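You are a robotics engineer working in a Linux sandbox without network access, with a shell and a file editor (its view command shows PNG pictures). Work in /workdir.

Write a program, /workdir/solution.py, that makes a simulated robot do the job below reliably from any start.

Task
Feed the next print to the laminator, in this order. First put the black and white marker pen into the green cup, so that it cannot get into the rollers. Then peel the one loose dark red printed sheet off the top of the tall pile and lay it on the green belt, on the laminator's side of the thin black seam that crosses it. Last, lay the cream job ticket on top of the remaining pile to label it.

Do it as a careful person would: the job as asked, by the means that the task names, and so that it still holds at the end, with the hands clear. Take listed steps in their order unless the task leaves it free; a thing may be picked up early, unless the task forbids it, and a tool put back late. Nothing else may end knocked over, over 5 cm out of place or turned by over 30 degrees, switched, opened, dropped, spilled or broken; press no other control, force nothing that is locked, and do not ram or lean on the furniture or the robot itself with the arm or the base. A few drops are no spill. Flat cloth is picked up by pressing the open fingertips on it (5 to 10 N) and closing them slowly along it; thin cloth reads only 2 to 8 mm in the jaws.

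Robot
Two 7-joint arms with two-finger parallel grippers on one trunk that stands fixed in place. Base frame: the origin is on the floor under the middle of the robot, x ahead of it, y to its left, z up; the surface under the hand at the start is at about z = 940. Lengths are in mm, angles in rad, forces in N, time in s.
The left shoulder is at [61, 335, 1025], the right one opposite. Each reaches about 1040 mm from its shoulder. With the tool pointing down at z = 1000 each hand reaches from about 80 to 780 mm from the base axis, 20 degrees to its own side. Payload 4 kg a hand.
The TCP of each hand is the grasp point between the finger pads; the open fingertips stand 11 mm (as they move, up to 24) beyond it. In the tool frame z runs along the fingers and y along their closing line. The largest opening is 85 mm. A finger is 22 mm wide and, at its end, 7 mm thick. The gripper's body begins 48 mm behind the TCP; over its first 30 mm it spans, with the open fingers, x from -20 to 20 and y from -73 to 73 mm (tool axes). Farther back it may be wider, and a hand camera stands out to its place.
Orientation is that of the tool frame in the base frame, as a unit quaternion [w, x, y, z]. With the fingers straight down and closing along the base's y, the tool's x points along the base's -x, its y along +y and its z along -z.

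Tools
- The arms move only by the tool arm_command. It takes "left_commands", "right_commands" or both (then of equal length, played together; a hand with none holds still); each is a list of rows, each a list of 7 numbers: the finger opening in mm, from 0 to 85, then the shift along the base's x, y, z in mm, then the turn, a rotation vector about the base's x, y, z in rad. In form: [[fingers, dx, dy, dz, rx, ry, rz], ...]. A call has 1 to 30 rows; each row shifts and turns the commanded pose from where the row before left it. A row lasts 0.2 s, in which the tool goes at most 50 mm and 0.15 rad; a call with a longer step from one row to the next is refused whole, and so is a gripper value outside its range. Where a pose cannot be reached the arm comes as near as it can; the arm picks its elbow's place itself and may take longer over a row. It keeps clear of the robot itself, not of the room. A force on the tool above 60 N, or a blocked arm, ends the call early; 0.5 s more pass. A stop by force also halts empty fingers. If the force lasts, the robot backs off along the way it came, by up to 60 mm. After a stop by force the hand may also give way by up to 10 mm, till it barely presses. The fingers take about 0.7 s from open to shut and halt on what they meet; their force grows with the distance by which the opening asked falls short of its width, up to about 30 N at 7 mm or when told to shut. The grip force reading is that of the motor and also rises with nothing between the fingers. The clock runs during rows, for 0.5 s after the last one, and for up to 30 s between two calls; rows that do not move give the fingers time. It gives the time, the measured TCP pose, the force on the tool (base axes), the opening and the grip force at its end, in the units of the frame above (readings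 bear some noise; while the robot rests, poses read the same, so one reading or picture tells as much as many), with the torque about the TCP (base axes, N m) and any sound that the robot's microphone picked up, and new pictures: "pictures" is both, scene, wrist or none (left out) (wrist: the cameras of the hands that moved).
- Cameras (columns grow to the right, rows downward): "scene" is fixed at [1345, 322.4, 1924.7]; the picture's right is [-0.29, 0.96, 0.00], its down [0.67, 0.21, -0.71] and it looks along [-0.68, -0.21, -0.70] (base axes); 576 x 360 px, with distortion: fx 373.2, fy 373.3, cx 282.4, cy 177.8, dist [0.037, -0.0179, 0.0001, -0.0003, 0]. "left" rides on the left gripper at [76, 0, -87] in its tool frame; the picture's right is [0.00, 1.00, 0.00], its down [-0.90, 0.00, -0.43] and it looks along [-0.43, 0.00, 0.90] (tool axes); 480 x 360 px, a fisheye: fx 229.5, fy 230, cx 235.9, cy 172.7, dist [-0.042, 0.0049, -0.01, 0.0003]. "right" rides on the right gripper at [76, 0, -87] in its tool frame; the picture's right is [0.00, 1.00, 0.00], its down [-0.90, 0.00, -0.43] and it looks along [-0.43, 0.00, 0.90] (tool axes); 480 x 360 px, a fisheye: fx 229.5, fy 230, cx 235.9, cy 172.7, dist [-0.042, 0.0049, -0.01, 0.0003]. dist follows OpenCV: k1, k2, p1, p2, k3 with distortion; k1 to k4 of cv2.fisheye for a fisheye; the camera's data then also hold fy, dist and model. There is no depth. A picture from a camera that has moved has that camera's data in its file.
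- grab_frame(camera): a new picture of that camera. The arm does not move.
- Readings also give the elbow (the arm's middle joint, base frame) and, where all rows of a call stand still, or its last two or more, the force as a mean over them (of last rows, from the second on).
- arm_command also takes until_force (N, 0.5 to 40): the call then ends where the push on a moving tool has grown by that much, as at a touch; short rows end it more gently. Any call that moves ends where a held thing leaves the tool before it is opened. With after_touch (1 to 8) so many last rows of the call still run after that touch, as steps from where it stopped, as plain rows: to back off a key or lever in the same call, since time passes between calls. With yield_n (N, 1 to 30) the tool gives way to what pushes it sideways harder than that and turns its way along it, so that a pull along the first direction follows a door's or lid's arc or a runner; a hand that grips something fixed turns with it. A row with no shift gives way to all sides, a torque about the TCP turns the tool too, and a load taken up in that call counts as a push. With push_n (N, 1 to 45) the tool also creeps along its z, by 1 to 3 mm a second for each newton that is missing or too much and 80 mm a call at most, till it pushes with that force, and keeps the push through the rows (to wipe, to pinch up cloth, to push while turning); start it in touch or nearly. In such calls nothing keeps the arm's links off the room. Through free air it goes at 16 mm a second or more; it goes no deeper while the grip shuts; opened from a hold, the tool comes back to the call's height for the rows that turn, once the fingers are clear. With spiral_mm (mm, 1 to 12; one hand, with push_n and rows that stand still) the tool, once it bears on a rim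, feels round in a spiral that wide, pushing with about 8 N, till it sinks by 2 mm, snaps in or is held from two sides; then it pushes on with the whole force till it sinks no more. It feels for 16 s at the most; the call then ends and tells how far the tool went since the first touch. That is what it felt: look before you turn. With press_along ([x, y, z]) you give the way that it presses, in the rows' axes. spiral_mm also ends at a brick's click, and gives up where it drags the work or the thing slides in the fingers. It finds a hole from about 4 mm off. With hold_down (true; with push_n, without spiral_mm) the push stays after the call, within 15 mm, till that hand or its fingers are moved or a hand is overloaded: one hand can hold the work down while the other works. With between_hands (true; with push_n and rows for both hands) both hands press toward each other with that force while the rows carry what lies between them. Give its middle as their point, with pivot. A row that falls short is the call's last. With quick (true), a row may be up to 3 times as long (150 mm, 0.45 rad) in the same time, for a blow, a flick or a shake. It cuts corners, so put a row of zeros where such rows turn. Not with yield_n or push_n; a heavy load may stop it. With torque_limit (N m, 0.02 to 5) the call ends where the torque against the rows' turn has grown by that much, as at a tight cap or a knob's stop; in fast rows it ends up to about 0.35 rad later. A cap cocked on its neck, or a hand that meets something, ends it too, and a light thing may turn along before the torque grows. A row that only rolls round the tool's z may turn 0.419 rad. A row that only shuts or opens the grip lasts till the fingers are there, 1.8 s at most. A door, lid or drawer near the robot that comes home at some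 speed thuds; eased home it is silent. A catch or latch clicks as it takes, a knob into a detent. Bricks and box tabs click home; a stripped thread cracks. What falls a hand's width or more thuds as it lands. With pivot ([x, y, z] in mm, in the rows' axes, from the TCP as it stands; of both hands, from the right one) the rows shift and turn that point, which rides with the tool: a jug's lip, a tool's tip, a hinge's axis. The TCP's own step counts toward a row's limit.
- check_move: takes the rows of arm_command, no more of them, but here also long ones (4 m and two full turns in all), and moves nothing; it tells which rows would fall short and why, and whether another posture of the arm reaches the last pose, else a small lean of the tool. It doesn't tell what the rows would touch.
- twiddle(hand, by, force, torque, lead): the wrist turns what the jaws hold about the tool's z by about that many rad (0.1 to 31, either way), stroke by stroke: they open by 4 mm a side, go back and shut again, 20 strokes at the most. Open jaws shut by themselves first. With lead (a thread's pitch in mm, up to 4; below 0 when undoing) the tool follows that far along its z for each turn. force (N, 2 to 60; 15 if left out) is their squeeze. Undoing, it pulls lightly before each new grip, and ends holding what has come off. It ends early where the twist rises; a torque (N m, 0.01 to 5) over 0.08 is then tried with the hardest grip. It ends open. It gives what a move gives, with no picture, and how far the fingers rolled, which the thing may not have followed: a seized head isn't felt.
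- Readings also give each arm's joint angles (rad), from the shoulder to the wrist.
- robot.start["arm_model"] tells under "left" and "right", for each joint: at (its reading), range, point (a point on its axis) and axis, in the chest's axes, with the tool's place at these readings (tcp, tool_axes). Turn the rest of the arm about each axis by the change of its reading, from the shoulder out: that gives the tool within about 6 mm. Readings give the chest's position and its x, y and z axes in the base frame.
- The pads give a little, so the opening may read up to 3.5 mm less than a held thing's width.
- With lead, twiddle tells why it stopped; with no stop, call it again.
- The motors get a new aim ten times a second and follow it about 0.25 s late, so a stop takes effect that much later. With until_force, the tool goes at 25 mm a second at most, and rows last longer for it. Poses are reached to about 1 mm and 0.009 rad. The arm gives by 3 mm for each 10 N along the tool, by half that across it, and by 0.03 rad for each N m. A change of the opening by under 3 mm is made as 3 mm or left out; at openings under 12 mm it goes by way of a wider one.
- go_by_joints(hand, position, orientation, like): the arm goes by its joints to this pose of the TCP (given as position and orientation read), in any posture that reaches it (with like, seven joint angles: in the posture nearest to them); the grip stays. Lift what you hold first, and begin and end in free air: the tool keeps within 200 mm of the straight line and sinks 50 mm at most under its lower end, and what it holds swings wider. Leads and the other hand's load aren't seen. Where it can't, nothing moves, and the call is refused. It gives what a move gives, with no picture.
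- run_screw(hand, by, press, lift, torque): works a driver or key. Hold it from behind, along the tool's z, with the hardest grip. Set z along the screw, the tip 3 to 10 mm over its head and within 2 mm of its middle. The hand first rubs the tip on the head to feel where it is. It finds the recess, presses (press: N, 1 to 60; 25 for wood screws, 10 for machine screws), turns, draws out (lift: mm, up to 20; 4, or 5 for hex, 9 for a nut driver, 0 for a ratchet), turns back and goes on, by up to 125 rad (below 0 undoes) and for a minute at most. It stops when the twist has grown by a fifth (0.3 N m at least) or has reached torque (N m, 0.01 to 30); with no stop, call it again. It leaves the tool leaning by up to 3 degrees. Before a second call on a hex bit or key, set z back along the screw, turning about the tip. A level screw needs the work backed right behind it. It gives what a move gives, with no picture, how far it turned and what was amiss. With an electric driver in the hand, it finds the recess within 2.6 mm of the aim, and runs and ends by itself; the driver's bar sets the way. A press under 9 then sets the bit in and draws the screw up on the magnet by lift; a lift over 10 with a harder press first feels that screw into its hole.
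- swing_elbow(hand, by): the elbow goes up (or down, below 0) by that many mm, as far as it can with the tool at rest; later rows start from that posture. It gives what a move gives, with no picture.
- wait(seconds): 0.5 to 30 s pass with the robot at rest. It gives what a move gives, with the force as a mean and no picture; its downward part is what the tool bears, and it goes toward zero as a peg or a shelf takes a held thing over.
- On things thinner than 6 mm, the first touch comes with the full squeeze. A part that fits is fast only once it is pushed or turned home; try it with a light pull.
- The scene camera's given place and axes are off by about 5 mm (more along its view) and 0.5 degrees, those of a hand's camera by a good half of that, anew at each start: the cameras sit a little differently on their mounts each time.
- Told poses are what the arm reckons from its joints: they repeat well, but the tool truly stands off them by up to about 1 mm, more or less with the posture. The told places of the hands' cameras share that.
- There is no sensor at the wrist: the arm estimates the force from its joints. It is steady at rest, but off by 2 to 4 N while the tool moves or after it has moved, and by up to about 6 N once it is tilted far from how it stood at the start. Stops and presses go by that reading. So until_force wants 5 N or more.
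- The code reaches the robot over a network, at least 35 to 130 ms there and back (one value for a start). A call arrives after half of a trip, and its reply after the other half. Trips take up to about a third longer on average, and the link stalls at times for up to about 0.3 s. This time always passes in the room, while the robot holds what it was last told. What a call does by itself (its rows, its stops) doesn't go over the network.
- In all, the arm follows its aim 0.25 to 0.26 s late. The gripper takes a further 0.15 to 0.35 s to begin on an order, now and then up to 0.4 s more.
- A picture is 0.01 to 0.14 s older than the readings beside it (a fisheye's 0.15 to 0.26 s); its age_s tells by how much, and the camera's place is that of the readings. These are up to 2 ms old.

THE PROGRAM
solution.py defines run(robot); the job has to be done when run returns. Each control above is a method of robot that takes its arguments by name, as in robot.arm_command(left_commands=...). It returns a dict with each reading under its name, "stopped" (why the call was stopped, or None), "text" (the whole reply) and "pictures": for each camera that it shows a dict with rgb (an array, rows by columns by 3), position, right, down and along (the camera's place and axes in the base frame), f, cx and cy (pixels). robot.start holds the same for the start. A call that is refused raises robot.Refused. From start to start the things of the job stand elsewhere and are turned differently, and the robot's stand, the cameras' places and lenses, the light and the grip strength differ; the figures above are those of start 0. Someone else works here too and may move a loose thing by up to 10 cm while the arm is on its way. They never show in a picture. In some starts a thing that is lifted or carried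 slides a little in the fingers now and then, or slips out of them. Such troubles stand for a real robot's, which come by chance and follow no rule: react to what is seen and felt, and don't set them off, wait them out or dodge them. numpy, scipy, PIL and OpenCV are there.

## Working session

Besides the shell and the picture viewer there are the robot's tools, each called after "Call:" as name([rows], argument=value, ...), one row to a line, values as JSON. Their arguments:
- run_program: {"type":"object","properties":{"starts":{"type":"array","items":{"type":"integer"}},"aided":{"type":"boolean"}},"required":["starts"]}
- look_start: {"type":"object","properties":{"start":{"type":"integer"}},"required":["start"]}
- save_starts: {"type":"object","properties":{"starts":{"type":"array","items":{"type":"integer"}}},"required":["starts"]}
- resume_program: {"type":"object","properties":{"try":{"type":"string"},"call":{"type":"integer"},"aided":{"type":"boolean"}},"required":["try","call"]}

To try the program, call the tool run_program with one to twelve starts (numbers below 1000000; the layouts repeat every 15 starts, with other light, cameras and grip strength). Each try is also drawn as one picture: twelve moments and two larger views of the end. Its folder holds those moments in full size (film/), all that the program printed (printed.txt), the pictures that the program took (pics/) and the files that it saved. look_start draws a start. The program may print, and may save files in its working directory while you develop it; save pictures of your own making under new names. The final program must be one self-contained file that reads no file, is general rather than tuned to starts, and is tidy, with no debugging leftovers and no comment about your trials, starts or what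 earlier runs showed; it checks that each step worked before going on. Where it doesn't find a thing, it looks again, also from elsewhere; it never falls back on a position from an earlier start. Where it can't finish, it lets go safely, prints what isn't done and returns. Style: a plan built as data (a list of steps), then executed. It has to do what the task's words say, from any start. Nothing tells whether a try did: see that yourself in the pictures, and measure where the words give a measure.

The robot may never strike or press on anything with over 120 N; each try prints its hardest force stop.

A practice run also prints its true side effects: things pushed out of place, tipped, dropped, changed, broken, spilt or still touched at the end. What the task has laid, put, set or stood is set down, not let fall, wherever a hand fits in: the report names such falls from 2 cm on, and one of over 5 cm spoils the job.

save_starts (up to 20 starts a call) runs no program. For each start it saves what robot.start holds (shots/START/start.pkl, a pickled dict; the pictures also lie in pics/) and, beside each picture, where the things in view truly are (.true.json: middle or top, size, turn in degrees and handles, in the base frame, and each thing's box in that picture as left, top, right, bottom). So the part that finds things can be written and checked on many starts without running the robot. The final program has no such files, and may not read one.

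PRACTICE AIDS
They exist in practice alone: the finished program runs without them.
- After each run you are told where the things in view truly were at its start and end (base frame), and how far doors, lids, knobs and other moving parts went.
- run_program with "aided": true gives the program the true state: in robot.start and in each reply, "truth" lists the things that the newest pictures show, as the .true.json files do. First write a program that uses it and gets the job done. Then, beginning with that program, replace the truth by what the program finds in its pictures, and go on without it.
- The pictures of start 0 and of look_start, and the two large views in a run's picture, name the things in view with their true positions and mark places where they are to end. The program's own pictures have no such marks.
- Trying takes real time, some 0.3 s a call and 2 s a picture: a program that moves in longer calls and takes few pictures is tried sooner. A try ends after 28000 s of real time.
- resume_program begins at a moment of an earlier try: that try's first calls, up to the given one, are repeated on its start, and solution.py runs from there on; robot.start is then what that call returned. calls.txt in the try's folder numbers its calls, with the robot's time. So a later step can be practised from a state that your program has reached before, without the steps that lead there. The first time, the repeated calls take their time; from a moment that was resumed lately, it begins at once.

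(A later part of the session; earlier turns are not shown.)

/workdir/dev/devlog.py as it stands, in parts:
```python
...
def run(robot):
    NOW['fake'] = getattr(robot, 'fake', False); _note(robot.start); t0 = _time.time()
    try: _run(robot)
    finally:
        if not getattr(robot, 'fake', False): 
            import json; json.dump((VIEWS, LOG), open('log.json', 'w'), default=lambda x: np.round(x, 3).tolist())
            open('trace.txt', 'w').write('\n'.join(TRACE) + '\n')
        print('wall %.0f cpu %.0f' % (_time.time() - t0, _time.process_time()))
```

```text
    find_ticket [13] (array([ 493.,  353., 1160.]), 46.9)  0.0s
lay the job ticket on the pile: the check afterwards failed @78
   #79 176.9 arm r p=[219.6, -329.7, 1320.1] F=[1.5, -1.5, 0.0] w=30.4 q=[0.2, -0.6, 0.1, 1.5, 0.0, 1.7, 0.1] clr=156   
locate_ticket
   #80 178.5 arm r p=[164.2, -290.8, 1207.9] F=[1.7, -1.2, 1.0] w=30.4 q=[0.3, -0.8, 0.0, 1.8, -0.0, 1.6, 0.1] clr=148   
   #81 179.3 arm r p=[164.4, -290.8, 1208.2] F=[1.6, -1.3, 1.0] w=30.4 q=[0.3, -0.8, 0.0, 1.8, -0.0, 1.6, 0.1] clr=148 {'pictures': 'wrist'}  
    find_ticket [14] None  0.0s
    find_ticket [14] None  0.0s
   #82 181.5 arm r p=[154.8, -503.9, 1207.6] F=[1.0, -0.8, 0.6] w=30.4 q=[0.4, -0.9, 0.5, 1.7, 0.3, 1.7, 0.3] clr=152   
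   #83 182.2 arm r p=[154.9, -503.6, 1207.6] F=[0.9, -0.9, 0.8] w=30.4 q=[0.4, -0.9, 0.5, 1.7, 0.3, 1.7, 0.3] clr=152 {'pictures': 'wrist'}  
    find_ticket [15] None  0.0s
    find_ticket [14, 15] None  0.0s
   #84 186.0 arm r p=[316.1, -66.6, 1234.8] F=[0.5, -2.2, -0.2] w=30.4 q=[0.4, 0.1, -0.2, 1.2, -0.2, 1.7, -0.6] clr=139   
   #85 186.8 arm r p=[316.2, -67.2, 1234.7] F=[0.5, -2.2, -0.1] w=30.4 q=[0.4, 0.1, -0.2, 1.2, -0.2, 1.7, -0.6] clr=139 {'pictures': 'wrist'}  
    find_ticket [16] None  0.0s
    find_ticket [14, 15, 16] None  0.0s
    find_ticket [14, 15, 16, 17] None  0.0s
lay the job ticket on the pile: the ticket is not to be seen @85
   #86 188.0 arm r p=[316.5, -67.1, 1270.0] F=[0.4, -2.3, -0.9] w=30.4 q=[0.3, -0.1, -0.2, 1.3, -0.3, 1.5, -0.4] clr=145   
   #87 190.6 arm r p=[220.1, -330.5, 1320.0] F=[1.2, -0.2, 1.2] w=30.4 q=[0.3, -0.6, 0.1, 1.5, 0.1, 1.7, -0.0] clr=154   
Not done: lay the job ticket on the pile @87
wall 439 cpu 6 @87

start 22: the program ran to its end; ended at 187 s after 90 calls; force stops 0; side effects: none; picture: runs/010_start22/film.png
truly, at the start (base frame, mm): marker pen middle [665.0, 141.0, 949.0], turned 137.0 degrees; green plastic cup middle [609.0, -324.0, 1015.0], turned 56.0 degrees; printed sheet middle [576.0, 448.0, 1161.0], its own corners [[321.0, 640.0, 1161.0], [311.0, 270.0, 1160.0], [831.0, 256.0, 1160.0], [841.0, 626.0, 1161.0]], 100% lying open; feed belt top [710.0, 59.0, 940.0], turned -90.0 degrees; job ticket middle [300.0, -230.0, 940.0], its own corners [[232.0, -170.0, 940.0], [221.0, -274.0, 940.0], [368.0, -290.0, 940.0], [379.0, -186.0, 940.0]], 100% lying open; top print stack top [576.0, 448.0, 1160.0], turned -90.0 degrees; bottle cap middle [495.0, -335.0, 1168.0], turned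 -90.0 degrees; water bottle middle [495.0, -335.0, 1056.0], turned -90.0 degrees; stack of printed sheets middle [606.0, 444.0, 1113.0], turned -90.0 degrees; stack of printed sheets middle [609.0, 443.0, 1081.0], turned -90.0 degrees; stack of printed sheets middle [578.0, 448.0, 1144.0], turned -91.0 degrees; waste paper pad middle [582.0, 382.0, 953.0], turned -90.0 degrees; stack of printed sheets middle [608.0, 444.0, 1049.0], turned -90.0 degrees; waste paper pad middle [572.0, 406.0, 966.0], turned -91.0 degrees; stack of printed sheets middle [606.0, 443.0, 1017.0], turned -90.0 degrees; stack of printed sheets middle [604.0, 444.0, 986.0], turned -90.0 degrees
truly, at the end (base frame, mm): marker pen middle [486.0, 33.0, 949.0], turned -138.0 degrees; green plastic cup middle [609.0, -324.0, 1015.0], turned 56.0 degrees; printed sheet middle [576.0, 448.0, 1161.0], its own corners [[321.0, 640.0, 1161.0], [311.0, 270.0, 1160.0], [831.0, 256.0, 1160.0], [841.0, 626.0, 1161.0]], 100% lying open; feed belt top [710.0, 59.0, 940.0], turned -90.0 degrees; job ticket middle [300.0, -230.0, 940.0], its own corners [[232.0, -170.0, 940.0], [221.0, -274.0, 940.0], [368.0, -290.0, 940.0], [379.0, -186.0, 940.0]], 100% lying open; top print stack top [576.0, 448.0, 1160.0], turned -90.0 degrees; bottle cap middle [495.0, -335.0, 1168.0], turned -90.0 degrees; stack of printed sheets middle [578.0, 448.0, 1144.0], turned -91.0 degrees; emergency stop middle [282.0, 549.0, 969.0], slid to 0.0 (shut 0.0, open 7.0); water bottle middle [495.0, -335.0, 1056.0], turned -90.0 degrees; stack of printed sheets middle [606.0, 444.0, 1113.0], turned -90.0 degrees; paper slip middle [259.0, 388.0, 940.0], its own corners [[254.0, 408.0, 940.0], [254.0, 368.0, 940.0], [265.0, 368.0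, 940.0], [265.0, 408.0, 940.0]], 100% lying open; stack of printed sheets middle [609.0, 443.0, 1081.0], turned -90.0 degrees; speed knob middle [286.0, 616.0, 950.0], turned to 0.0 degrees (shut -135.0, open 135.0); green start button middle [343.0, 616.0, 955.0], slid to -0.0 (shut 0.0, open 5.0); stack of printed sheets middle [608.0, 444.0, 1049.0], turned -90.0 degrees
truly, parts that move: emergency stop slides from 0 (shut) to 7 (open) mm: 0 at the start, 0 to 0 on the way, 0 at the end; speed knob turns from -135 (shut) to 135 (open) degrees: 0 at the start, 0 to 0 on the way, 0 at the end; green start button slides from 0 (shut) to 5 (open) mm: -0 at the start, -0 to -0 on the way, -0 at the end; conveyor belt slides from -3 (shut) to 3 (open) mm: -0 at the start, -0 to -0 on the way, 0 at the end
cate_pen
   #75 158.9 arm r p=[454.2, 69.7, 1208.5] F=[0.0, 1.4, 1.6] w=30.0 q=[0.6, 0.6, -1.0, 0.9, 1.0, 1.8, -1.3] clr=114   
   #76 160.5 arm r p=[453.5, 70.7, 1208.5] F=[-0.1, 1.2, 0.8] w=30.0 q=[0.6, 0.6, -1.0, 0.9, 1.0, 1.8, -1.3] clr=114 {'pictures': 'wrist'}  
    find_pen [11] (array([487.,  32., 949.]), -138.0)  0.0s
bring_pen_into_reach
take_pen
   #77 162.2 arm r p=[453.5, 70.8, 1208.4] F=[-0.1, 1.2, 0.9] w=40.5 q=[0.6, 0.6, -1.0, 0.9, 1.0, 1.8, -1.3] clr=114   
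   #78 164.7 arm r p=[441.2, -9.7, 1022.4] F=[0.2, 1.4, 1.4] w=40.0 q=[-0.5, 0.6, -1.6, 2.2, 1.8, 0.6, -1.6] clr=95   
   #79 165.6 arm r p=[441.1, -9.9, 1022.2] F=[0.0, 1.6, 1.2] w=40.0 q=[-0.5, 0.6, -1.6, 2.2, 1.8, 0.6, -1.6] clr=94 {'pictures': 'wrist'}  
    find_pen [12] (array([487.,  32., 949.]), -138.0)  0.0s
   #80 167.0 arm r p=[440.9, -9.4, 972.4] F=[-0.6, 1.2, 0.5] w=40.5 q=[-0.3, 0.7, -1.5, 2.3, 2.1, 0.8, -1.8] clr=44   
   #81 168.6 arm r p=[440.9, -9.2, 963.0] F=[-1.8, 0.0, 2.1] w=40.5 q=[-0.3, 0.7, -1.4, 2.3, 2.1, 0.8, -1.8] clr=35 {'until_force': 5} STOP 
   #82 169.6 arm r p=[440.8, -9.2, 966.1] F=[0.1, 0.7, 1.0] w=40.0 q=[-0.3, 0.7, -1.4, 2.3, 2.1, 0.8, -1.8] clr=38   
   #83 171.4 arm r p=[440.7, -9.2, 966.1] F=[0.1, 0.6, 1.0] w=20.0 q=[-0.3, 0.7, -1.4, 2.3, 2.1, 0.8, -1.8] clr=38   
   #84 173.0 arm r p=[441.2, -9.9, 1033.1] F=[-1.1, 1.1, -0.5] w=20.0 q=[-0.5, 0.5, -1.6, 2.2, 1.8, 0.6, -1.5] clr=105   
      truth marker pen [487.0, 31.0, 1017.0] -138.0 1  
stand_pen_in_cup
put the marker pen into the cup: there is no way into the cup @84
   #85 174.4 arm r p=[441.3, -9.9, 1032.8] F=[-2.1, 0.9, -1.1] w=20.0 q=[-0.5, 0.5, -1.6, 2.2, 1.7, 0.6, -1.5] clr=105   
   #86 177.7 arm r p=[440.0, -8.2, 966.4] F=[0.7, 0.2, 0.7] w=20.0 q=[-0.3, 0.7, -1.4, 2.3, 2.1, 0.8, -1.8] clr=38 {'until_force': 5}  
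      truth marker pen [486.0, 33.0, 949.0] -138.0 0  
   #87 179.3 arm r p=[439.9, -8.1, 966.4] F=[0.8, 0.3, 0.9] w=30.0 q=[-0.3, 0.7, -1.4, 2.3, 2.1, 0.8, -1.8] clr=38   
   #88 180.5 arm r p=[440.3, -8.3, 1026.4] F=[-0.3, 1.9, 0.5] w=30.0 q=[-0.5, 0.5, -1.6, 2.2, 1.8, 0.6, -1.6] clr=98   
   #89 183.9 go_ r p=[473.1, -220.3, 1180.6] F=[-1.0, 0.9, 1.2] w=30.0 q=[-0.2, -0.1, -0.9, 1.9, 0.9, 1.1, -0.7] clr=103 like0.07   
   #90 187.3 go_ r p=[219.7, -330.5, 1320.2] F=[0.2, 1.3, 1.7] w=30.0 q=[0.2, -0.6, 0.1, 1.5, 0.0, 1.7, 0.1] clr=156 like0.01   
Not done: put the marker pen into the cup; lay the printed sheet on the belt; lay the job ticket on the pile @90
wall 240 cpu 5 @90

start 23: the program ran to its end; ended at 212 s after 99 calls; force stops 0; side effects: none; picture: runs/010_start23/film.png
truly, at the start (base frame, mm): marker pen middle [567.0, -19.0, 949.0], turned -90.0 degrees; green plastic cup middle [583.0, -220.0, 1015.0], turned -122.0 degrees; printed sheet middle [576.0, 448.0, 1161.0], its own corners [[321.0, 640.0, 1161.0], [311.0, 270.0, 1160.0], [831.0, 256.0, 1160.0], [841.0, 626.0, 1161.0]], 100% lying open; feed belt top [710.0, 59.0, 940.0], turned -90.0 degrees; job ticket middle [300.0, -230.0, 940.0], its own corners [[232.0, -170.0, 940.0], [221.0, -274.0, 940.0], [368.0, -290.0, 940.0], [379.0, -186.0, 940.0]], 100% lying open; top print stack top [576.0, 448.0, 1160.0], turned -90.0 degrees; bottle cap middle [495.0, -335.0, 1168.0], turned -90.0 degrees; water bottle middle [495.0, -335.0, 1056.0], turned -90.0 degrees; stack of printed sheets middle [606.0, 444.0, 1113.0], turned -90.0 degrees; stack of printed sheets middle [609.0, 443.0, 1081.0], turned -90.0 degrees; stack of printed sheets middle [578.0, 448.0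, 1144.0], turned -91.0 degrees; waste paper pad middle [582.0, 382.0, 953.0], turned -90.0 degrees; stack of printed sheets middle [608.0, 444.0, 1049.0], turned -90.0 degrees; waste paper pad middle [572.0, 406.0, 966.0], turned -91.0 degrees; stack of printed sheets middle [606.0, 443.0, 1017.0], turned -90.0 degrees; stack of printed sheets middle [604.0, 444.0, 986.0], turned -90.0 degrees
truly, at the end (base frame, mm): marker pen middle [595.0, -219.0, 1011.0], turned 11.0 degrees; green plastic cup middle [583.0, -220.0, 1015.0], turned -122.0 degrees; printed sheet middle [703.0, 55.0, 940.0], its own corners [[438.0, 233.0, 940.0], [448.0, -137.0, 940.0], [967.0, -123.0, 940.0], [958.0, 247.0, 940.0]], 100% lying open; feed belt top [710.0, 59.0, 940.0], turned -90.0 degrees; job ticket middle [482.0, 351.0, 1160.0], its own corners [[391.0, 344.0, 1160.0], [459.0, 263.0, 1160.0], [572.0, 359.0, 1160.0], [504.0, 439.0, 1161.0]], 100% lying open; top print stack top [576.0, 448.0, 1160.0], turned -90.0 degrees; bottle cap middle [495.0, -335.0, 1168.0], turned -90.0 degrees; stack of printed sheets middle [578.0, 448.0, 1144.0], turned -91.0 degrees; emergency stop middle [282.0, 549.0, 969.0], slid to 0.0 (shut 0.0, open 7.0); water bottle middle [495.0, -335.0, 1056.0], turned -90.0 degrees; stack of printed sheets middle [606.0, 444.0, 1113.0], turned -90.0 degrees; paper slip middle [259.0, 388.0, 940.0], its own corners [[254.0, 408.0, 940.0], [254.0, 368.0, 940.0], [265.0, 368.0, 940.0], [265.0, 408.0, 940.0]], 100% lying open; stack of printed sheets middle [609.0, 443.0, 1081.0], turned -90.0 degrees; speed knob middle [286.0, 616.0, 950.0], turned to 0.0 degrees (shut -135.0, open 135.0); green start button middle [343.0, 616.0, 955.0], slid to -0.0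 (shut 0.0, open 5.0); stack of printed sheets middle [608.0, 444.0, 1049.0], turned -90.0 degrees
truly, parts that move: emergency stop slides from 0 (shut) to 7 (open) mm: 0 at the start, 0 to 0 on the way, 0 at the end; speed knob turns from -135 (shut) to 135 (open) degrees: 0 at the start, 0 to 0 on the way, 0 at the end; green start button slides from 0 (shut) to 5 (open) mm: -0 at the start, -0 to -0 on the way, -0 at the end; conveyor belt slides from -3 (shut) to 3 (open) mm: 0 at the start, 0 to 0 on the way, 0 at the end; spray bottle trigger turns from 0 (shut) to 20 (open) degrees: -0 at the start, -0 to -0 on the way, -0 at the end; pressure lever turns from 0 (shut) to 55 (open) degrees: -0 at the start, -0 to -0 on the way, -0 at the end; roller guard turns from 0 (shut) to 110 (open) degrees: -0 at the start, -0 to -0 on the way, -0 at the end
4] w=1.3 q=[0.7, 0.7, -0.8, 1.1, 0.9, 0.7, -2.1] clr=12   
      truth job ticket [492.0, 391.0, 1167.0]   1202.0 1.0
   #85 187.2 arm r p=[444.0, 350.9, 1187.9] F=[0.7, 1.6, 3.4] w=18.3 q=[0.7, 0.7, -0.8, 1.1, 0.9, 0.7, -2.1] clr=12   
      truth job ticket [491.0, 392.0, 1169.0]   1192.0 1.0
   #86 189.4 arm r p=[422.4, 315.2, 1255.8] F=[-0.3, 2.5, 1.2] w=18.3 q=[0.6, 0.5, -0.9, 1.0, 0.7, 0.8, -2.0] clr=83   
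      truth job ticket [472.0, 359.0, 1200.0]   1247.0 0.88
ticket_is_on_pile
   #87 194.7 arm r p=[220.6, -331.1, 1319.9] F=[0.9, 1.2, -0.1] w=18.3 q=[0.1, -0.6, 0.1, 1.5, -0.0, 1.7, 0.1] clr=156   
      truth job ticket [482.0, 351.0, 1160.0]   1161.0 1.0
   #88 195.7 arm l p=[280.3, 450.2, 1340.2] F=[-0.8, 0.2, 0.2] w=70.4 q=[-0.5, -0.4, 0.3, 1.4, -0.3, 1.7, 0.7] clr=153 {'pictures': 'wrist'}  
    find_ticket [15] (array([ 481.5,  351.2, 1160. ]), 40.3)  0.0s
lay the job ticket on the pile: the check afterwards failed @88
   #89 197.3 arm r p=[220.9, -330.8, 1319.9] F=[0.8, 1.3, -0.1] w=30.4 q=[0.1, -0.6, 0.1, 1.5, -0.0, 1.7, 0.1] clr=156   
locate_ticket
   #90 198.9 arm r p=[164.2, -291.5, 1207.9] F=[2.6, 1.0, -1.7] w=30.4 q=[0.2, -0.8, 0.0, 1.8, -0.1, 1.6, 0.2] clr=148   
   #91 199.7 arm r p=[164.5, -291.6, 1208.2] F=[2.4, 1.1, -1.7] w=30.4 q=[0.2, -0.8, 0.0, 1.8, -0.1, 1.6, 0.2] clr=149 {'pictures': 'wrist'}  
    find_ticket [16] None  0.0s
    find_ticket [16] None  0.0s
   #92 202.0 arm r p=[155.2, -503.5, 1208.6] F=[0.3, 2.5, -2.9] w=30.4 q=[0.3, -0.9, 0.5, 1.7, 0.3, 1.7, 0.4] clr=154   
   #93 202.8 arm r p=[155.2, -503.2, 1208.5] F=[0.3, 2.4, -2.8] w=30.4 q=[0.3, -0.9, 0.5, 1.7, 0.3, 1.7, 0.4] clr=154 {'pictures': 'wrist'}  
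    find_ticket [17] None  0.0s
    find_ticket [16, 17] None  0.0s
   #94 206.8 arm r p=[314.6, -65.7, 1234.9] F=[-1.1, 1.4, -1.0] w=30.4 q=[0.3, 0.1, -0.3, 1.2, -0.2, 1.7, -0.6] clr=139   
   #95 207.6 arm r p=[314.6, -66.0, 1234.9] F=[-1.1, 1.6, -0.9] w=30.4 q=[0.3, 0.1, -0.3, 1.2, -0.2, 1.7, -0.6] clr=139 {'pictures': 'wrist'}  
    find_ticket [18] None  0.0s
    find_ticket [16, 17, 18] None  0.0s
    find_ticket [16, 17, 18, 19] None  0.0s
lay the job ticket on the pile: the ticket is not to be seen @95
   #96 208.9 arm r p=[314.8, -66.9, 1270.6] F=[0.7, 1.7, -0.4] w=30.4 q=[0.2, -0.1, -0.3, 1.3, -0.4, 1.6, -0.4] clr=145   
   #97 211.6 arm r p=[220.2, -329.4, 1320.0] F=[1.7, 2.0, 0.0] w=30.4 q=[0.2, -0.6, 0.1, 1.5, 0.0, 1.7, 0.1] clr=155   
Not done: lay the job ticket on the pile @97
wall 457 cpu 6 @97

start 24: the program ran to its end; ended at 286 s after 133 calls; force stops 0; side effects: none; picture: runs/010_start24/film.png
truly, at the start (base frame, mm): marker pen middle [692.0, -58.0, 949.0], turned 57.0 degrees; green plastic cup middle [668.0, -281.0, 1015.0], turned -97.0 degrees; printed sheet middle [626.0, 398.0, 1162.0], its own corners [[371.0, 590.0, 1163.0], [361.0, 220.0, 1162.0], [881.0, 206.0, 1162.0], [891.0, 576.0, 1163.0]], 100% lying open; feed belt top [760.0, 9.0, 940.0], turned -90.0 degrees; job ticket middle [350.0, -280.0, 940.0], its own corners [[282.0, -220.0, 940.0], [271.0, -324.0, 940.0], [418.0, -340.0, 940.0], [429.0, -236.0, 940.0]], 100% lying open; top print stack top [626.0, 398.0, 1160.0], turned -90.0 degrees; emergency stop middle [332.0, 499.0, 969.0], slid to 0.0 (shut 0.0, open 7.0); bottle cap middle [545.0, -385.0, 1168.0], turned -90.0 degrees; speed knob middle [336.0, 566.0, 950.0], turned to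 0.0 degrees (shut -135.0, open 135.0); water bottle middle [545.0, -385.0, 1056.0], turned -90.0 degrees; green start button middle [393.0, 566.0, 955.0], slid to -0.0 (shut 0.0, open 5.0); red stop button middle [393.0, 509.0, 955.0], slid to -0.0 (shut 0.0, open 5.0); paper slip middle [309.0, 338.0, 940.0], its own corners [[304.0, 358.0, 940.0], [304.0, 318.0, 940.0], [315.0, 318.0, 940.0], [315.0, 358.0, 940.0]], 100% lying open; flattened black plastic bag middle [572.0, -600.0, 943.0], its own corners [[457.0, -517.0, 940.0], [487.0, -710.0, 948.0], [688.0, -683.0, 940.0], [658.0, -490.0, 948.0]], 97% lying open; stack of printed sheets middle [628.0, 398.0, 1144.0], turned -91.0 degrees; stack of printed sheets middle [656.0, 394.0, 1113.0], turned -90.0 degrees
truly, at the end (base frame, mm): marker pen middle [678.0, -278.0, 1011.0], turned -179.0 degrees; green plastic cup middle [668.0, -281.0, 1015.0], turned -97.0 degrees; printed sheet middle [748.0, 4.0, 940.0], its own corners [[487.0, 187.0, 940.0], [489.0, -183.0, 940.0], [1009.0, -179.0, 940.0], [1007.0, 191.0, 940.0]], 100% lying open; feed belt top [760.0, 9.0, 940.0], turned -90.0 degrees; job ticket middle [536.0, 345.0, 1160.0], its own corners [[446.0, 336.0, 1160.0], [514.0, 257.0, 1160.0], [626.0, 353.0, 1160.0], [558.0, 433.0, 1161.0]], 100% lying open; top print stack top [626.0, 398.0, 1160.0], turned -90.0 degrees; bottle cap middle [545.0, -385.0, 1168.0], turned -90.0 degrees; emergency stop middle [332.0, 499.0, 969.0], slid to 0.0 (shut 0.0, open 7.0); stack of printed sheets middle [628.0, 398.0, 1144.0], turned -91.0 degrees; speed knob middle [336.0, 566.0, 950.0], turned to 0.0 degrees (shut -135.0, open 135.0); paper slip middle [309.0, 338.0, 940.0], its own corners [[304.0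, 358.0, 940.0], [304.0, 318.0, 940.0], [315.0, 318.0, 940.0], [315.0, 358.0, 940.0]], 100% lying open; green start button middle [393.0, 566.0, 955.0], slid to -0.0 (shut 0.0, open 5.0); water bottle middle [545.0, -385.0, 1056.0], turned -90.0 degrees; stack of printed sheets middle [656.0, 394.0, 1113.0], turned -90.0 degrees
truly, parts that move: emergency stop slides from 0 (shut) to 7 (open) mm: 0 at the start, 0 to 0 on the way, 0 at the end; speed knob turns from -135 (shut) to 135 (open) degrees: 0 at the start, 0 to 0 on the way, 0 at the end; green start button slides from 0 (shut) to 5 (open) mm: -0 at the start, -0 to -0 on the way, -0 at the end; red stop button slides from 0 (shut) to 5 (open) mm: -0 at the start, -0 to -0 on the way, -0 at the end; conveyor belt slides from -3 (shut) to 3 (open) mm: -0 at the start, -0 to -0 on the way, 0 at the end; spray bottle trigger turns from 0 (shut) to 20 (open) degrees: -0 at the start, -0 to -0 on the way, -0 at the end; main switch turns from 0 (shut) to 90 (open) degrees: 90 at the start, 90 to 90 on the way, 90 at the end; roller guard turns from 0 (shut) to 110 (open) degrees: -0 at the start, -0 to -0 on the way, -0 at the end
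118 248.4 arm r p=[256.4, -567.8, 1032.1] F=[0.1, -0.2, 0.2] w=45.5 q=[-0.3, -0.1, 0.8, 2.0, -0.2, 1.1, 1.4] clr=124   
   #119 249.3 arm r p=[256.3, -567.8, 1031.8] F=[0.3, -0.2, 0.1] w=45.5 q=[-0.3, -0.1, 0.8, 2.0, -0.2, 1.2, 1.4] clr=124 {'pictures': 'wrist'}  
    find_ticket [20] (array([ 229., -568.,  940.]), -0.4)  0.0s
carry_ticket_to_pile
   #120 252.4 arm r p=[256.3, -567.8, 1031.9] F=[0.1, -0.2, 0.2] w=30.4 q=[-0.3, -0.1, 0.8, 2.0, -0.2, 1.2, 1.4] clr=124   
   #121 255.3 go_ r p=[145.7, -607.4, 1070.2] F=[-1.3, -0.5, -0.2] w=30.4 q=[0.0, -0.6, 1.5, 2.0, -0.2, 1.2, 1.1] clr=171 like0.03   
   #122 258.0 go_ r p=[111.2, -587.4, 943.3] F=[-3.1, 0.0, -0.4] w=30.4 q=[0.3, -1.1, 2.3, 2.0, -0.3, 1.3, 0.8] clr=121 like0.02   
   #123 259.8 arm r p=[163.4, -574.5, 943.7] F=[-1.8, -0.2, -0.7] w=30.4 q=[0.4, -1.1, 2.2, 2.1, -0.3, 1.1, 0.8] clr=69   
   #124 261.6 arm r p=[163.3, -574.5, 943.8] F=[-1.8, -0.2, -0.4] w=1.8 q=[0.4, -1.1, 2.2, 2.1, -0.3, 1.1, 0.8] clr=69   
   #125 264.3 arm r p=[234.1, -572.9, 1053.3] F=[-0.8, 0.7, -0.4] w=1.8 q=[0.3, -0.4, 1.9, 2.1, -0.6, 1.2, 0.5] clr=107   
      truth job ticket [285.0, -570.0, 1011.0]   1065.0 0.78
   #126 271.4 arm r p=[417.1, 173.0, 1290.9] F=[-1.4, -0.6, 1.4] w=1.8 q=[-1.3, -0.3, -1.8, 1.3, -0.7, 0.9, -1.0] clr=97   
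      truth job ticket [453.0, 206.0, 1249.0]   1305.0 0.78
   #127 273.5 arm r p=[482.1, 284.7, 1257.7] F=[-1.4, 0.5, 2.5] w=1.8 q=[-1.7, -0.6, -2.0, 1.0, -1.0, 0.9, -1.0] clr=20   
      truth job ticket [519.0, 319.0, 1218.0]   1271.0 0.81
   #128 275.7 arm r p=[493.5, 301.1, 1188.0] F=[-0.4, -0.8, 0.8] w=1.8 q=[-1.7, -0.7, -2.1, 1.1, -1.1, 0.8, -0.9] clr=12   
      truth job ticket [535.0, 344.0, 1168.0]   1199.0 1.0
   #129 277.5 arm r p=[493.4, 301.2, 1188.1] F=[-0.5, -0.7, 0.9] w=18.5 q=[-1.7, -0.7, -2.1, 1.1, -1.1, 0.8, -0.9] clr=12   
      truth job ticket [536.0, 346.0, 1169.0]   1190.0 1.0
   #130 279.8 arm r p=[469.5, 266.9, 1255.3] F=[-1.3, -0.6, 0.1] w=18.5 q=[-1.6, -0.6, -2.0, 1.1, -1.0, 0.9, -1.0] clr=28   
      truth job ticket [536.0, 345.0, 1160.0]   1161.0 1.0
ticket_is_on_pile
   #131 284.7 arm r p=[220.3, -329.2, 1319.9] F=[-0.8, -0.1, 0.0] w=18.5 q=[-0.0, -0.6, 0.1, 1.5, -0.1, 1.7, 0.2] clr=175   
   #132 285.5 arm l p=[280.5, 449.7, 1339.2] F=[1.6, 0.8, 0.6] w=70.3 q=[0.4, -0.6, 0.4, 1.4, 0.2, 1.6, 0.1] clr=188 {'pictures': 'wrist'}  
    find_ticket [21] (array([ 536. ,  344.8, 1160. ]), 40.6)  0.0s
Done: lay the job ticket on the pile @132
wall 530 cpu 9 @132

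start 25: the program ran to its end; ended at 247 s after 112 calls; force stops 0; side effects: none; picture: runs/010_start25/film.png
truly, at the start (base frame, mm): marker pen middle [633.0, 38.0, 949.0], turned -44.0 degrees; green plastic cup middle [495.0, -174.0, 1015.0], turned 95.0 degrees; printed sheet middle [576.0, 448.0, 1161.0], its own corners [[321.0, 640.0, 1161.0], [311.0, 270.0, 1160.0], [831.0, 255.0, 1160.0], [841.0, 625.0, 1161.0]], 100% lying open; feed belt top [710.0, 59.0, 940.0], turned -90.0 degrees; job ticket middle [300.0, -230.0, 940.0], its own corners [[232.0, -170.0, 940.0], [221.0, -274.0, 940.0], [368.0, -290.0, 940.0], [379.0, -186.0, 940.0]], 100% lying open; top print stack top [576.0, 448.0, 1160.0], turned -90.0 degrees; bottle cap middle [495.0, -335.0, 1168.0], turned -90.0 degrees; water bottle middle [495.0, -335.0, 1056.0], turned -90.0 degrees; stack of printed sheets middle [606.0, 444.0, 1113.0], turned -90.0 degrees; stack of printed sheets middle [609.0, 443.0, 1081.0], turned -90.0 degrees; stack of printed sheets middle [578.0, 448.0, 1144.0], turned -91.0 degrees; waste paper pad middle [582.0, 382.0, 953.0], turned -90.0 degrees; stack of printed sheets middle [608.0, 444.0, 1049.0], turned -90.0 degrees; waste paper pad middle [572.0, 406.0, 966.0], turned -91.0 degrees; stack of printed sheets middle [606.0, 443.0, 1017.0], turned -90.0 degrees; stack of printed sheets middle [604.0, 444.0, 986.0], turned -90.0 degrees
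truly, at the end (base frame, mm): marker pen middle [503.0, -171.0, 1012.0], turned -76.0 degrees; green plastic cup middle [495.0, -174.0, 1015.0], turned 95.0 degrees; printed sheet middle [702.0, 56.0, 940.0], its own corners [[434.0, 231.0, 940.0], [449.0, -139.0, 940.0], [969.0, -118.0, 940.0], [954.0, 252.0, 940.0]], 100% lying open; feed belt top [710.0, 59.0, 940.0], turned -90.0 degrees; job ticket middle [496.0, 392.0, 1160.0], its own corners [[406.0, 394.0, 1160.0], [465.0, 307.0, 1160.0], [587.0, 391.0, 1160.0], [528.0, 477.0, 1161.0]], 100% lying open; top print stack top [576.0, 448.0, 1160.0], turned -90.0 degrees; bottle cap middle [495.0, -335.0, 1168.0], turned -90.0 degrees; stack of printed sheets middle [578.0, 448.0, 1144.0], turned -91.0 degrees; emergency stop middle [282.0, 549.0, 969.0], slid to 0.0 (shut 0.0, open 7.0); water bottle middle [495.0, -335.0, 1056.0], turned -90.0 degrees; stack of printed sheets middle [606.0, 444.0, 1113.0], turned -90.0 degrees; paper slip middle [259.0, 388.0, 940.0], its own corners [[254.0, 408.0, 940.0], [254.0, 368.0, 940.0], [265.0, 368.0, 940.0], [265.0, 408.0, 940.0]], 100% lying open; stack of printed sheets middle [609.0, 443.0, 1081.0], turned -90.0 degrees; speed knob middle [286.0, 616.0, 950.0], turned to 0.0 degrees (shut -135.0, open 135.0); green start button middle [343.0, 616.0, 955.0], slid to -0.0 (shut 0.0, open 5.0); stack of printed sheets middle [608.0, 444.0, 1049.0], turned -90.0 degrees
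truly, parts that move: emergency stop slides from 0 (shut) to 7 (open) mm: 0 at the start, 0 to 0 on the way, 0 at the end; speed knob turns from -135 (shut) to 135 (open) degrees: 0 at the start, 0 to 0 on the way, 0 at the end; green start button slides from 0 (shut) to 5 (open) mm: -0 at the start, -0 to -0 on the way, -0 at the end; conveyor belt slides from -3 (shut) to 3 (open) mm: 0 at the start, 0 to 0 on the way, 0 at the end; roller guard turns from 0 (shut) to 110 (open) degrees: -0 at the start, -0 to -0 on the way, -0 at the end; spray bottle trigger turns from 0 (shut) to 20 (open) degrees: -0 at the start, -0 to -0 on the way, -0 at the end; pressure lever turns from 0 (shut) to 55 (open) degrees: -0 at the start, -0 to -0 on the way, -0 at the end
.7] clr=124   
   #96 210.4 arm r p=[200.5, -568.7, 1029.4] F=[2.3, -2.7, -0.3] w=44.8 q=[0.8, -0.6, 1.1, 2.0, 0.6, 1.5, 0.7] clr=123 {'pictures': 'wrist'}  
    find_ticket [16] (array([ 181.5, -568.5,  940. ]), -0.8)  0.0s
carry_ticket_to_pile
   #97 213.4 arm r p=[200.5, -568.7, 1029.3] F=[2.2, -2.6, -0.3] w=30.0 q=[0.8, -0.6, 1.1, 2.0, 0.6, 1.5, 0.7] clr=123   
   #98 215.6 go_ r p=[116.1, -597.7, 1003.8] F=[0.6, 0.1, -1.2] w=30.0 q=[0.5, -1.1, 1.4, 1.8, 0.4, 1.6, 0.4] clr=100 like0.00   
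   #99 217.7 go_ r p=[65.7, -606.7, 942.9] F=[1.6, -1.4, 0.8] w=30.0 q=[0.3, -1.6, 1.7, 1.7, 0.2, 1.6, 0.1] clr=110 like0.01   
   #100 219.4 arm r p=[113.1, -579.4, 943.8] F=[-0.3, 0.0, 0.8] w=30.0 q=[0.3, -1.6, 1.7, 1.9, 0.2, 1.5, 0.1] clr=63   
   #101 221.0 arm r p=[113.1, -579.4, 943.8] F=[-0.3, 0.1, 0.9] w=1.6 q=[0.3, -1.6, 1.7, 1.9, 0.2, 1.5, 0.1] clr=63   
   #102 223.7 arm r p=[184.2, -579.8, 1054.2] F=[2.0, -1.4, -0.9] w=1.6 q=[0.4, -1.1, 1.4, 1.9, 0.1, 1.3, -0.2] clr=104   
      truth job ticket [238.0, -575.0, 1011.0]   1069.0 0.77
   #103 230.8 arm r p=[352.7, 172.3, 1283.3] F=[-0.1, -1.4, -1.6] w=1.6 q=[0.0, 0.2, -1.2, 1.4, 0.4, 0.8, -1.9] clr=93   
      truth job ticket [397.0, 202.0, 1239.0]   1299.0 0.76
   #104 233.2 arm r p=[431.7, 333.9, 1257.7] F=[0.0, 0.1, -2.4] w=1.6 q=[0.7, 0.6, -0.9, 0.9, 0.8, 0.9, -2.0] clr=82   
      truth job ticket [477.0, 368.0, 1217.0]   1272.0 0.83
   #105 235.4 arm r p=[443.2, 351.5, 1186.8] F=[0.9, 2.0, 0.8] w=1.6 q=[0.7, 0.7, -0.9, 1.1, 0.9, 0.7, -2.1] clr=11   
      truth job ticket [493.0, 393.0, 1167.0]   1200.0 1.0
   #106 236.9 arm r p=[443.2, 351.4, 1187.0] F=[0.7, 2.0, 0.6] w=18.4 q=[0.7, 0.7, -0.9, 1.1, 0.9, 0.7, -2.1] clr=11   
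      truth job ticket [494.0, 395.0, 1168.0]   1188.0 1.0
   #107 239.1 arm r p=[423.0, 314.5, 1256.5] F=[-0.5, 1.3, -3.0] w=18.4 q=[0.6, 0.6, -1.0, 1.0, 0.8, 0.8, -2.0] clr=84   
      truth job ticket [496.0, 392.0, 1160.0]   1161.0 1.0
ticket_is_on_pile
   #108 242.9 go_ r p=[450.0, -68.3, 1332.5] F=[0.5, 1.8, 0.5] w=18.4 q=[0.3, -0.0, -0.5, 1.3, 0.4, 1.3, -1.0] clr=77 like0.06   
   #109 246.6 go_ r p=[219.9, -330.1, 1320.2] F=[0.5, -0.1, 0.1] w=18.4 q=[0.2, -0.6, 0.1, 1.5, 0.0, 1.7, 0.1] clr=156 like0.01   
   #110 247.4 arm l p=[279.2, 449.6, 1339.5] F=[0.6, -1.7, 0.7] w=70.8 q=[0.7, -0.7, 0.4, 1.4, 0.4, 1.7, -0.2] clr=147 {'pictures': 'wrist'}  
    find_ticket [17] (array([ 496.5,  392.2, 1160. ]), 34.5)  0.0s
Done: lay the job ticket on the pile @110
wall 482 cpu 8 @110
```

```bash
cd /workdir && sed -i "s/NOW\['fake'\] = getattr(robot, 'fake', False);/NOW['fake'] = getattr(robot, 'fake', False) is True;/; s/if not getattr(robot, 'fake', False): /if not NOW['fake']: /" dev/devlog.py && for s in 16 17 19 20 21 22 23 24 25; do echo "== $s"; grep -E "^(put|lay|survey) .*@|REFUSED|left the tool|slid |thud|truth green" runs/010_start$s/printed.txt | cut -c1-130 | grep -v "not to be seen" | head -9; done
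```

```text
== 16
      truth green plastic cup [672.0, -366.0, 1015.0] 27.0 0  
== 17
      truth green plastic cup [528.0, -189.0, 1015.0] -85.0 0  
   REFUSED go_by_joints was refused: it found no way there; nothing moved [-0.08, 0.1, -0.7, 1.8, -1.5, -0.61, 0.22]
lay the job ticket on the pile: the check afterwards failed @93
== 19
      truth green plastic cup [452.0, -219.0, 1015.0] 156.0 0  
== 20
      truth green plastic cup [633.0, -354.0, 1015.0] -129.0 0  
   REFUSED go_by_joints was refused: it found no way there; nothing moved [0.17, 0.56, -0.4, 0.56, 0.9, 1.83, 1.37]
lay the job ticket on the pile: the check afterwards failed @72
== 21
      truth green plastic cup [599.0, -245.0, 1015.0] -20.0 0  
   REFUSED go_by_joints was refused: it found no way there; nothing moved [0.67, 0.49, 0.24, 1.28, 1.99, -0.08, -1.11]
   REFUSED go_by_joints was refused: it found no way there; nothing moved [0.67, 0.49, 0.24, 1.28, 1.99, -0.08, -1.11]
lay the job ticket on the pile: the check afterwards failed @78
== 22
      truth green plastic cup [609.0, -324.0, 1015.0] 56.0 0  
put the marker pen into the cup: there is no way into the cup @36
put the marker pen into the cup: there is no way into the cup @52
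put the marker pen into the cup: there is no way into the cup @68
put the marker pen into the cup: there is no way into the cup @84
== 23
      truth green plastic cup [583.0, -220.0, 1015.0] -122.0 0  
   REFUSED go_by_joints was refused: it found no way there; nothing moved [0.88, 0.17, 0.6, 1.74, 1.25, -0.66, 0.05]
lay the job ticket on the pile: the check afterwards failed @88
== 24
      truth green plastic cup [668.0, -281.0, 1015.0] -97.0 0  
   REFUSED go_by_joints was refused: it found no way there; nothing moved [0.02, 0.23, -0.23, 1.6, 2.28, -0.54, -0.99]
   #36 76.1 go_ r p=[558.6, -33.1, 1104.5] F=[-1.1, -0.4, -0.6] w=0.0 q=[-0.2, 0.2, -0.6, 2.0, 2.0, -0.1, -1.5] clr=159 like0.11  
put the marker pen into the cup: stopped (right hand): the held thing left the tool; the commanded pose is now the measured one @3
   #50 103.8 arm r p=[564.5, -33.6, 1029.8] F=[-0.5, 0.1, 0.7] w=0.0 q=[-0.4, 0.5, -1.0, 1.9, -0.3, 0.2, 0.9] clr=102  STOP ['stop
put the marker pen into the cup: stopped in row 4 (right hand): the held thing left the tool; the commanded pose is now the measur
   #64 128.4 arm r p=[561.3, -37.9, 1032.3] F=[-0.9, -0.1, 0.4] w=0.0 q=[-0.4, 0.5, -1.0, 1.9, -0.3, 0.2, 0.9] clr=104  STOP ['sto
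put the marker pen into the cup: stopped in row 5 (right hand): the held thing left the tool; the commanded pose is now the measur
== 25
      truth green plastic cup [495.0, -174.0, 1015.0] 95.0 0  
put the marker pen into the cup: the fingers shut to 0.0 mm @17
put the marker pen into the cup: neither hand can reach the pen @22
   REFUSED go_by_joints was refused: it found no way there; nothing moved [0.17, 0.34, 0.91, 1.14, 1.01, -0.2, 0.79]
   REFUSED go_by_joints was refused: it found no way there; nothing moved [-0.05, 0.31, -1.04, 1.85, -0.94, -0.7, -0.22]
```

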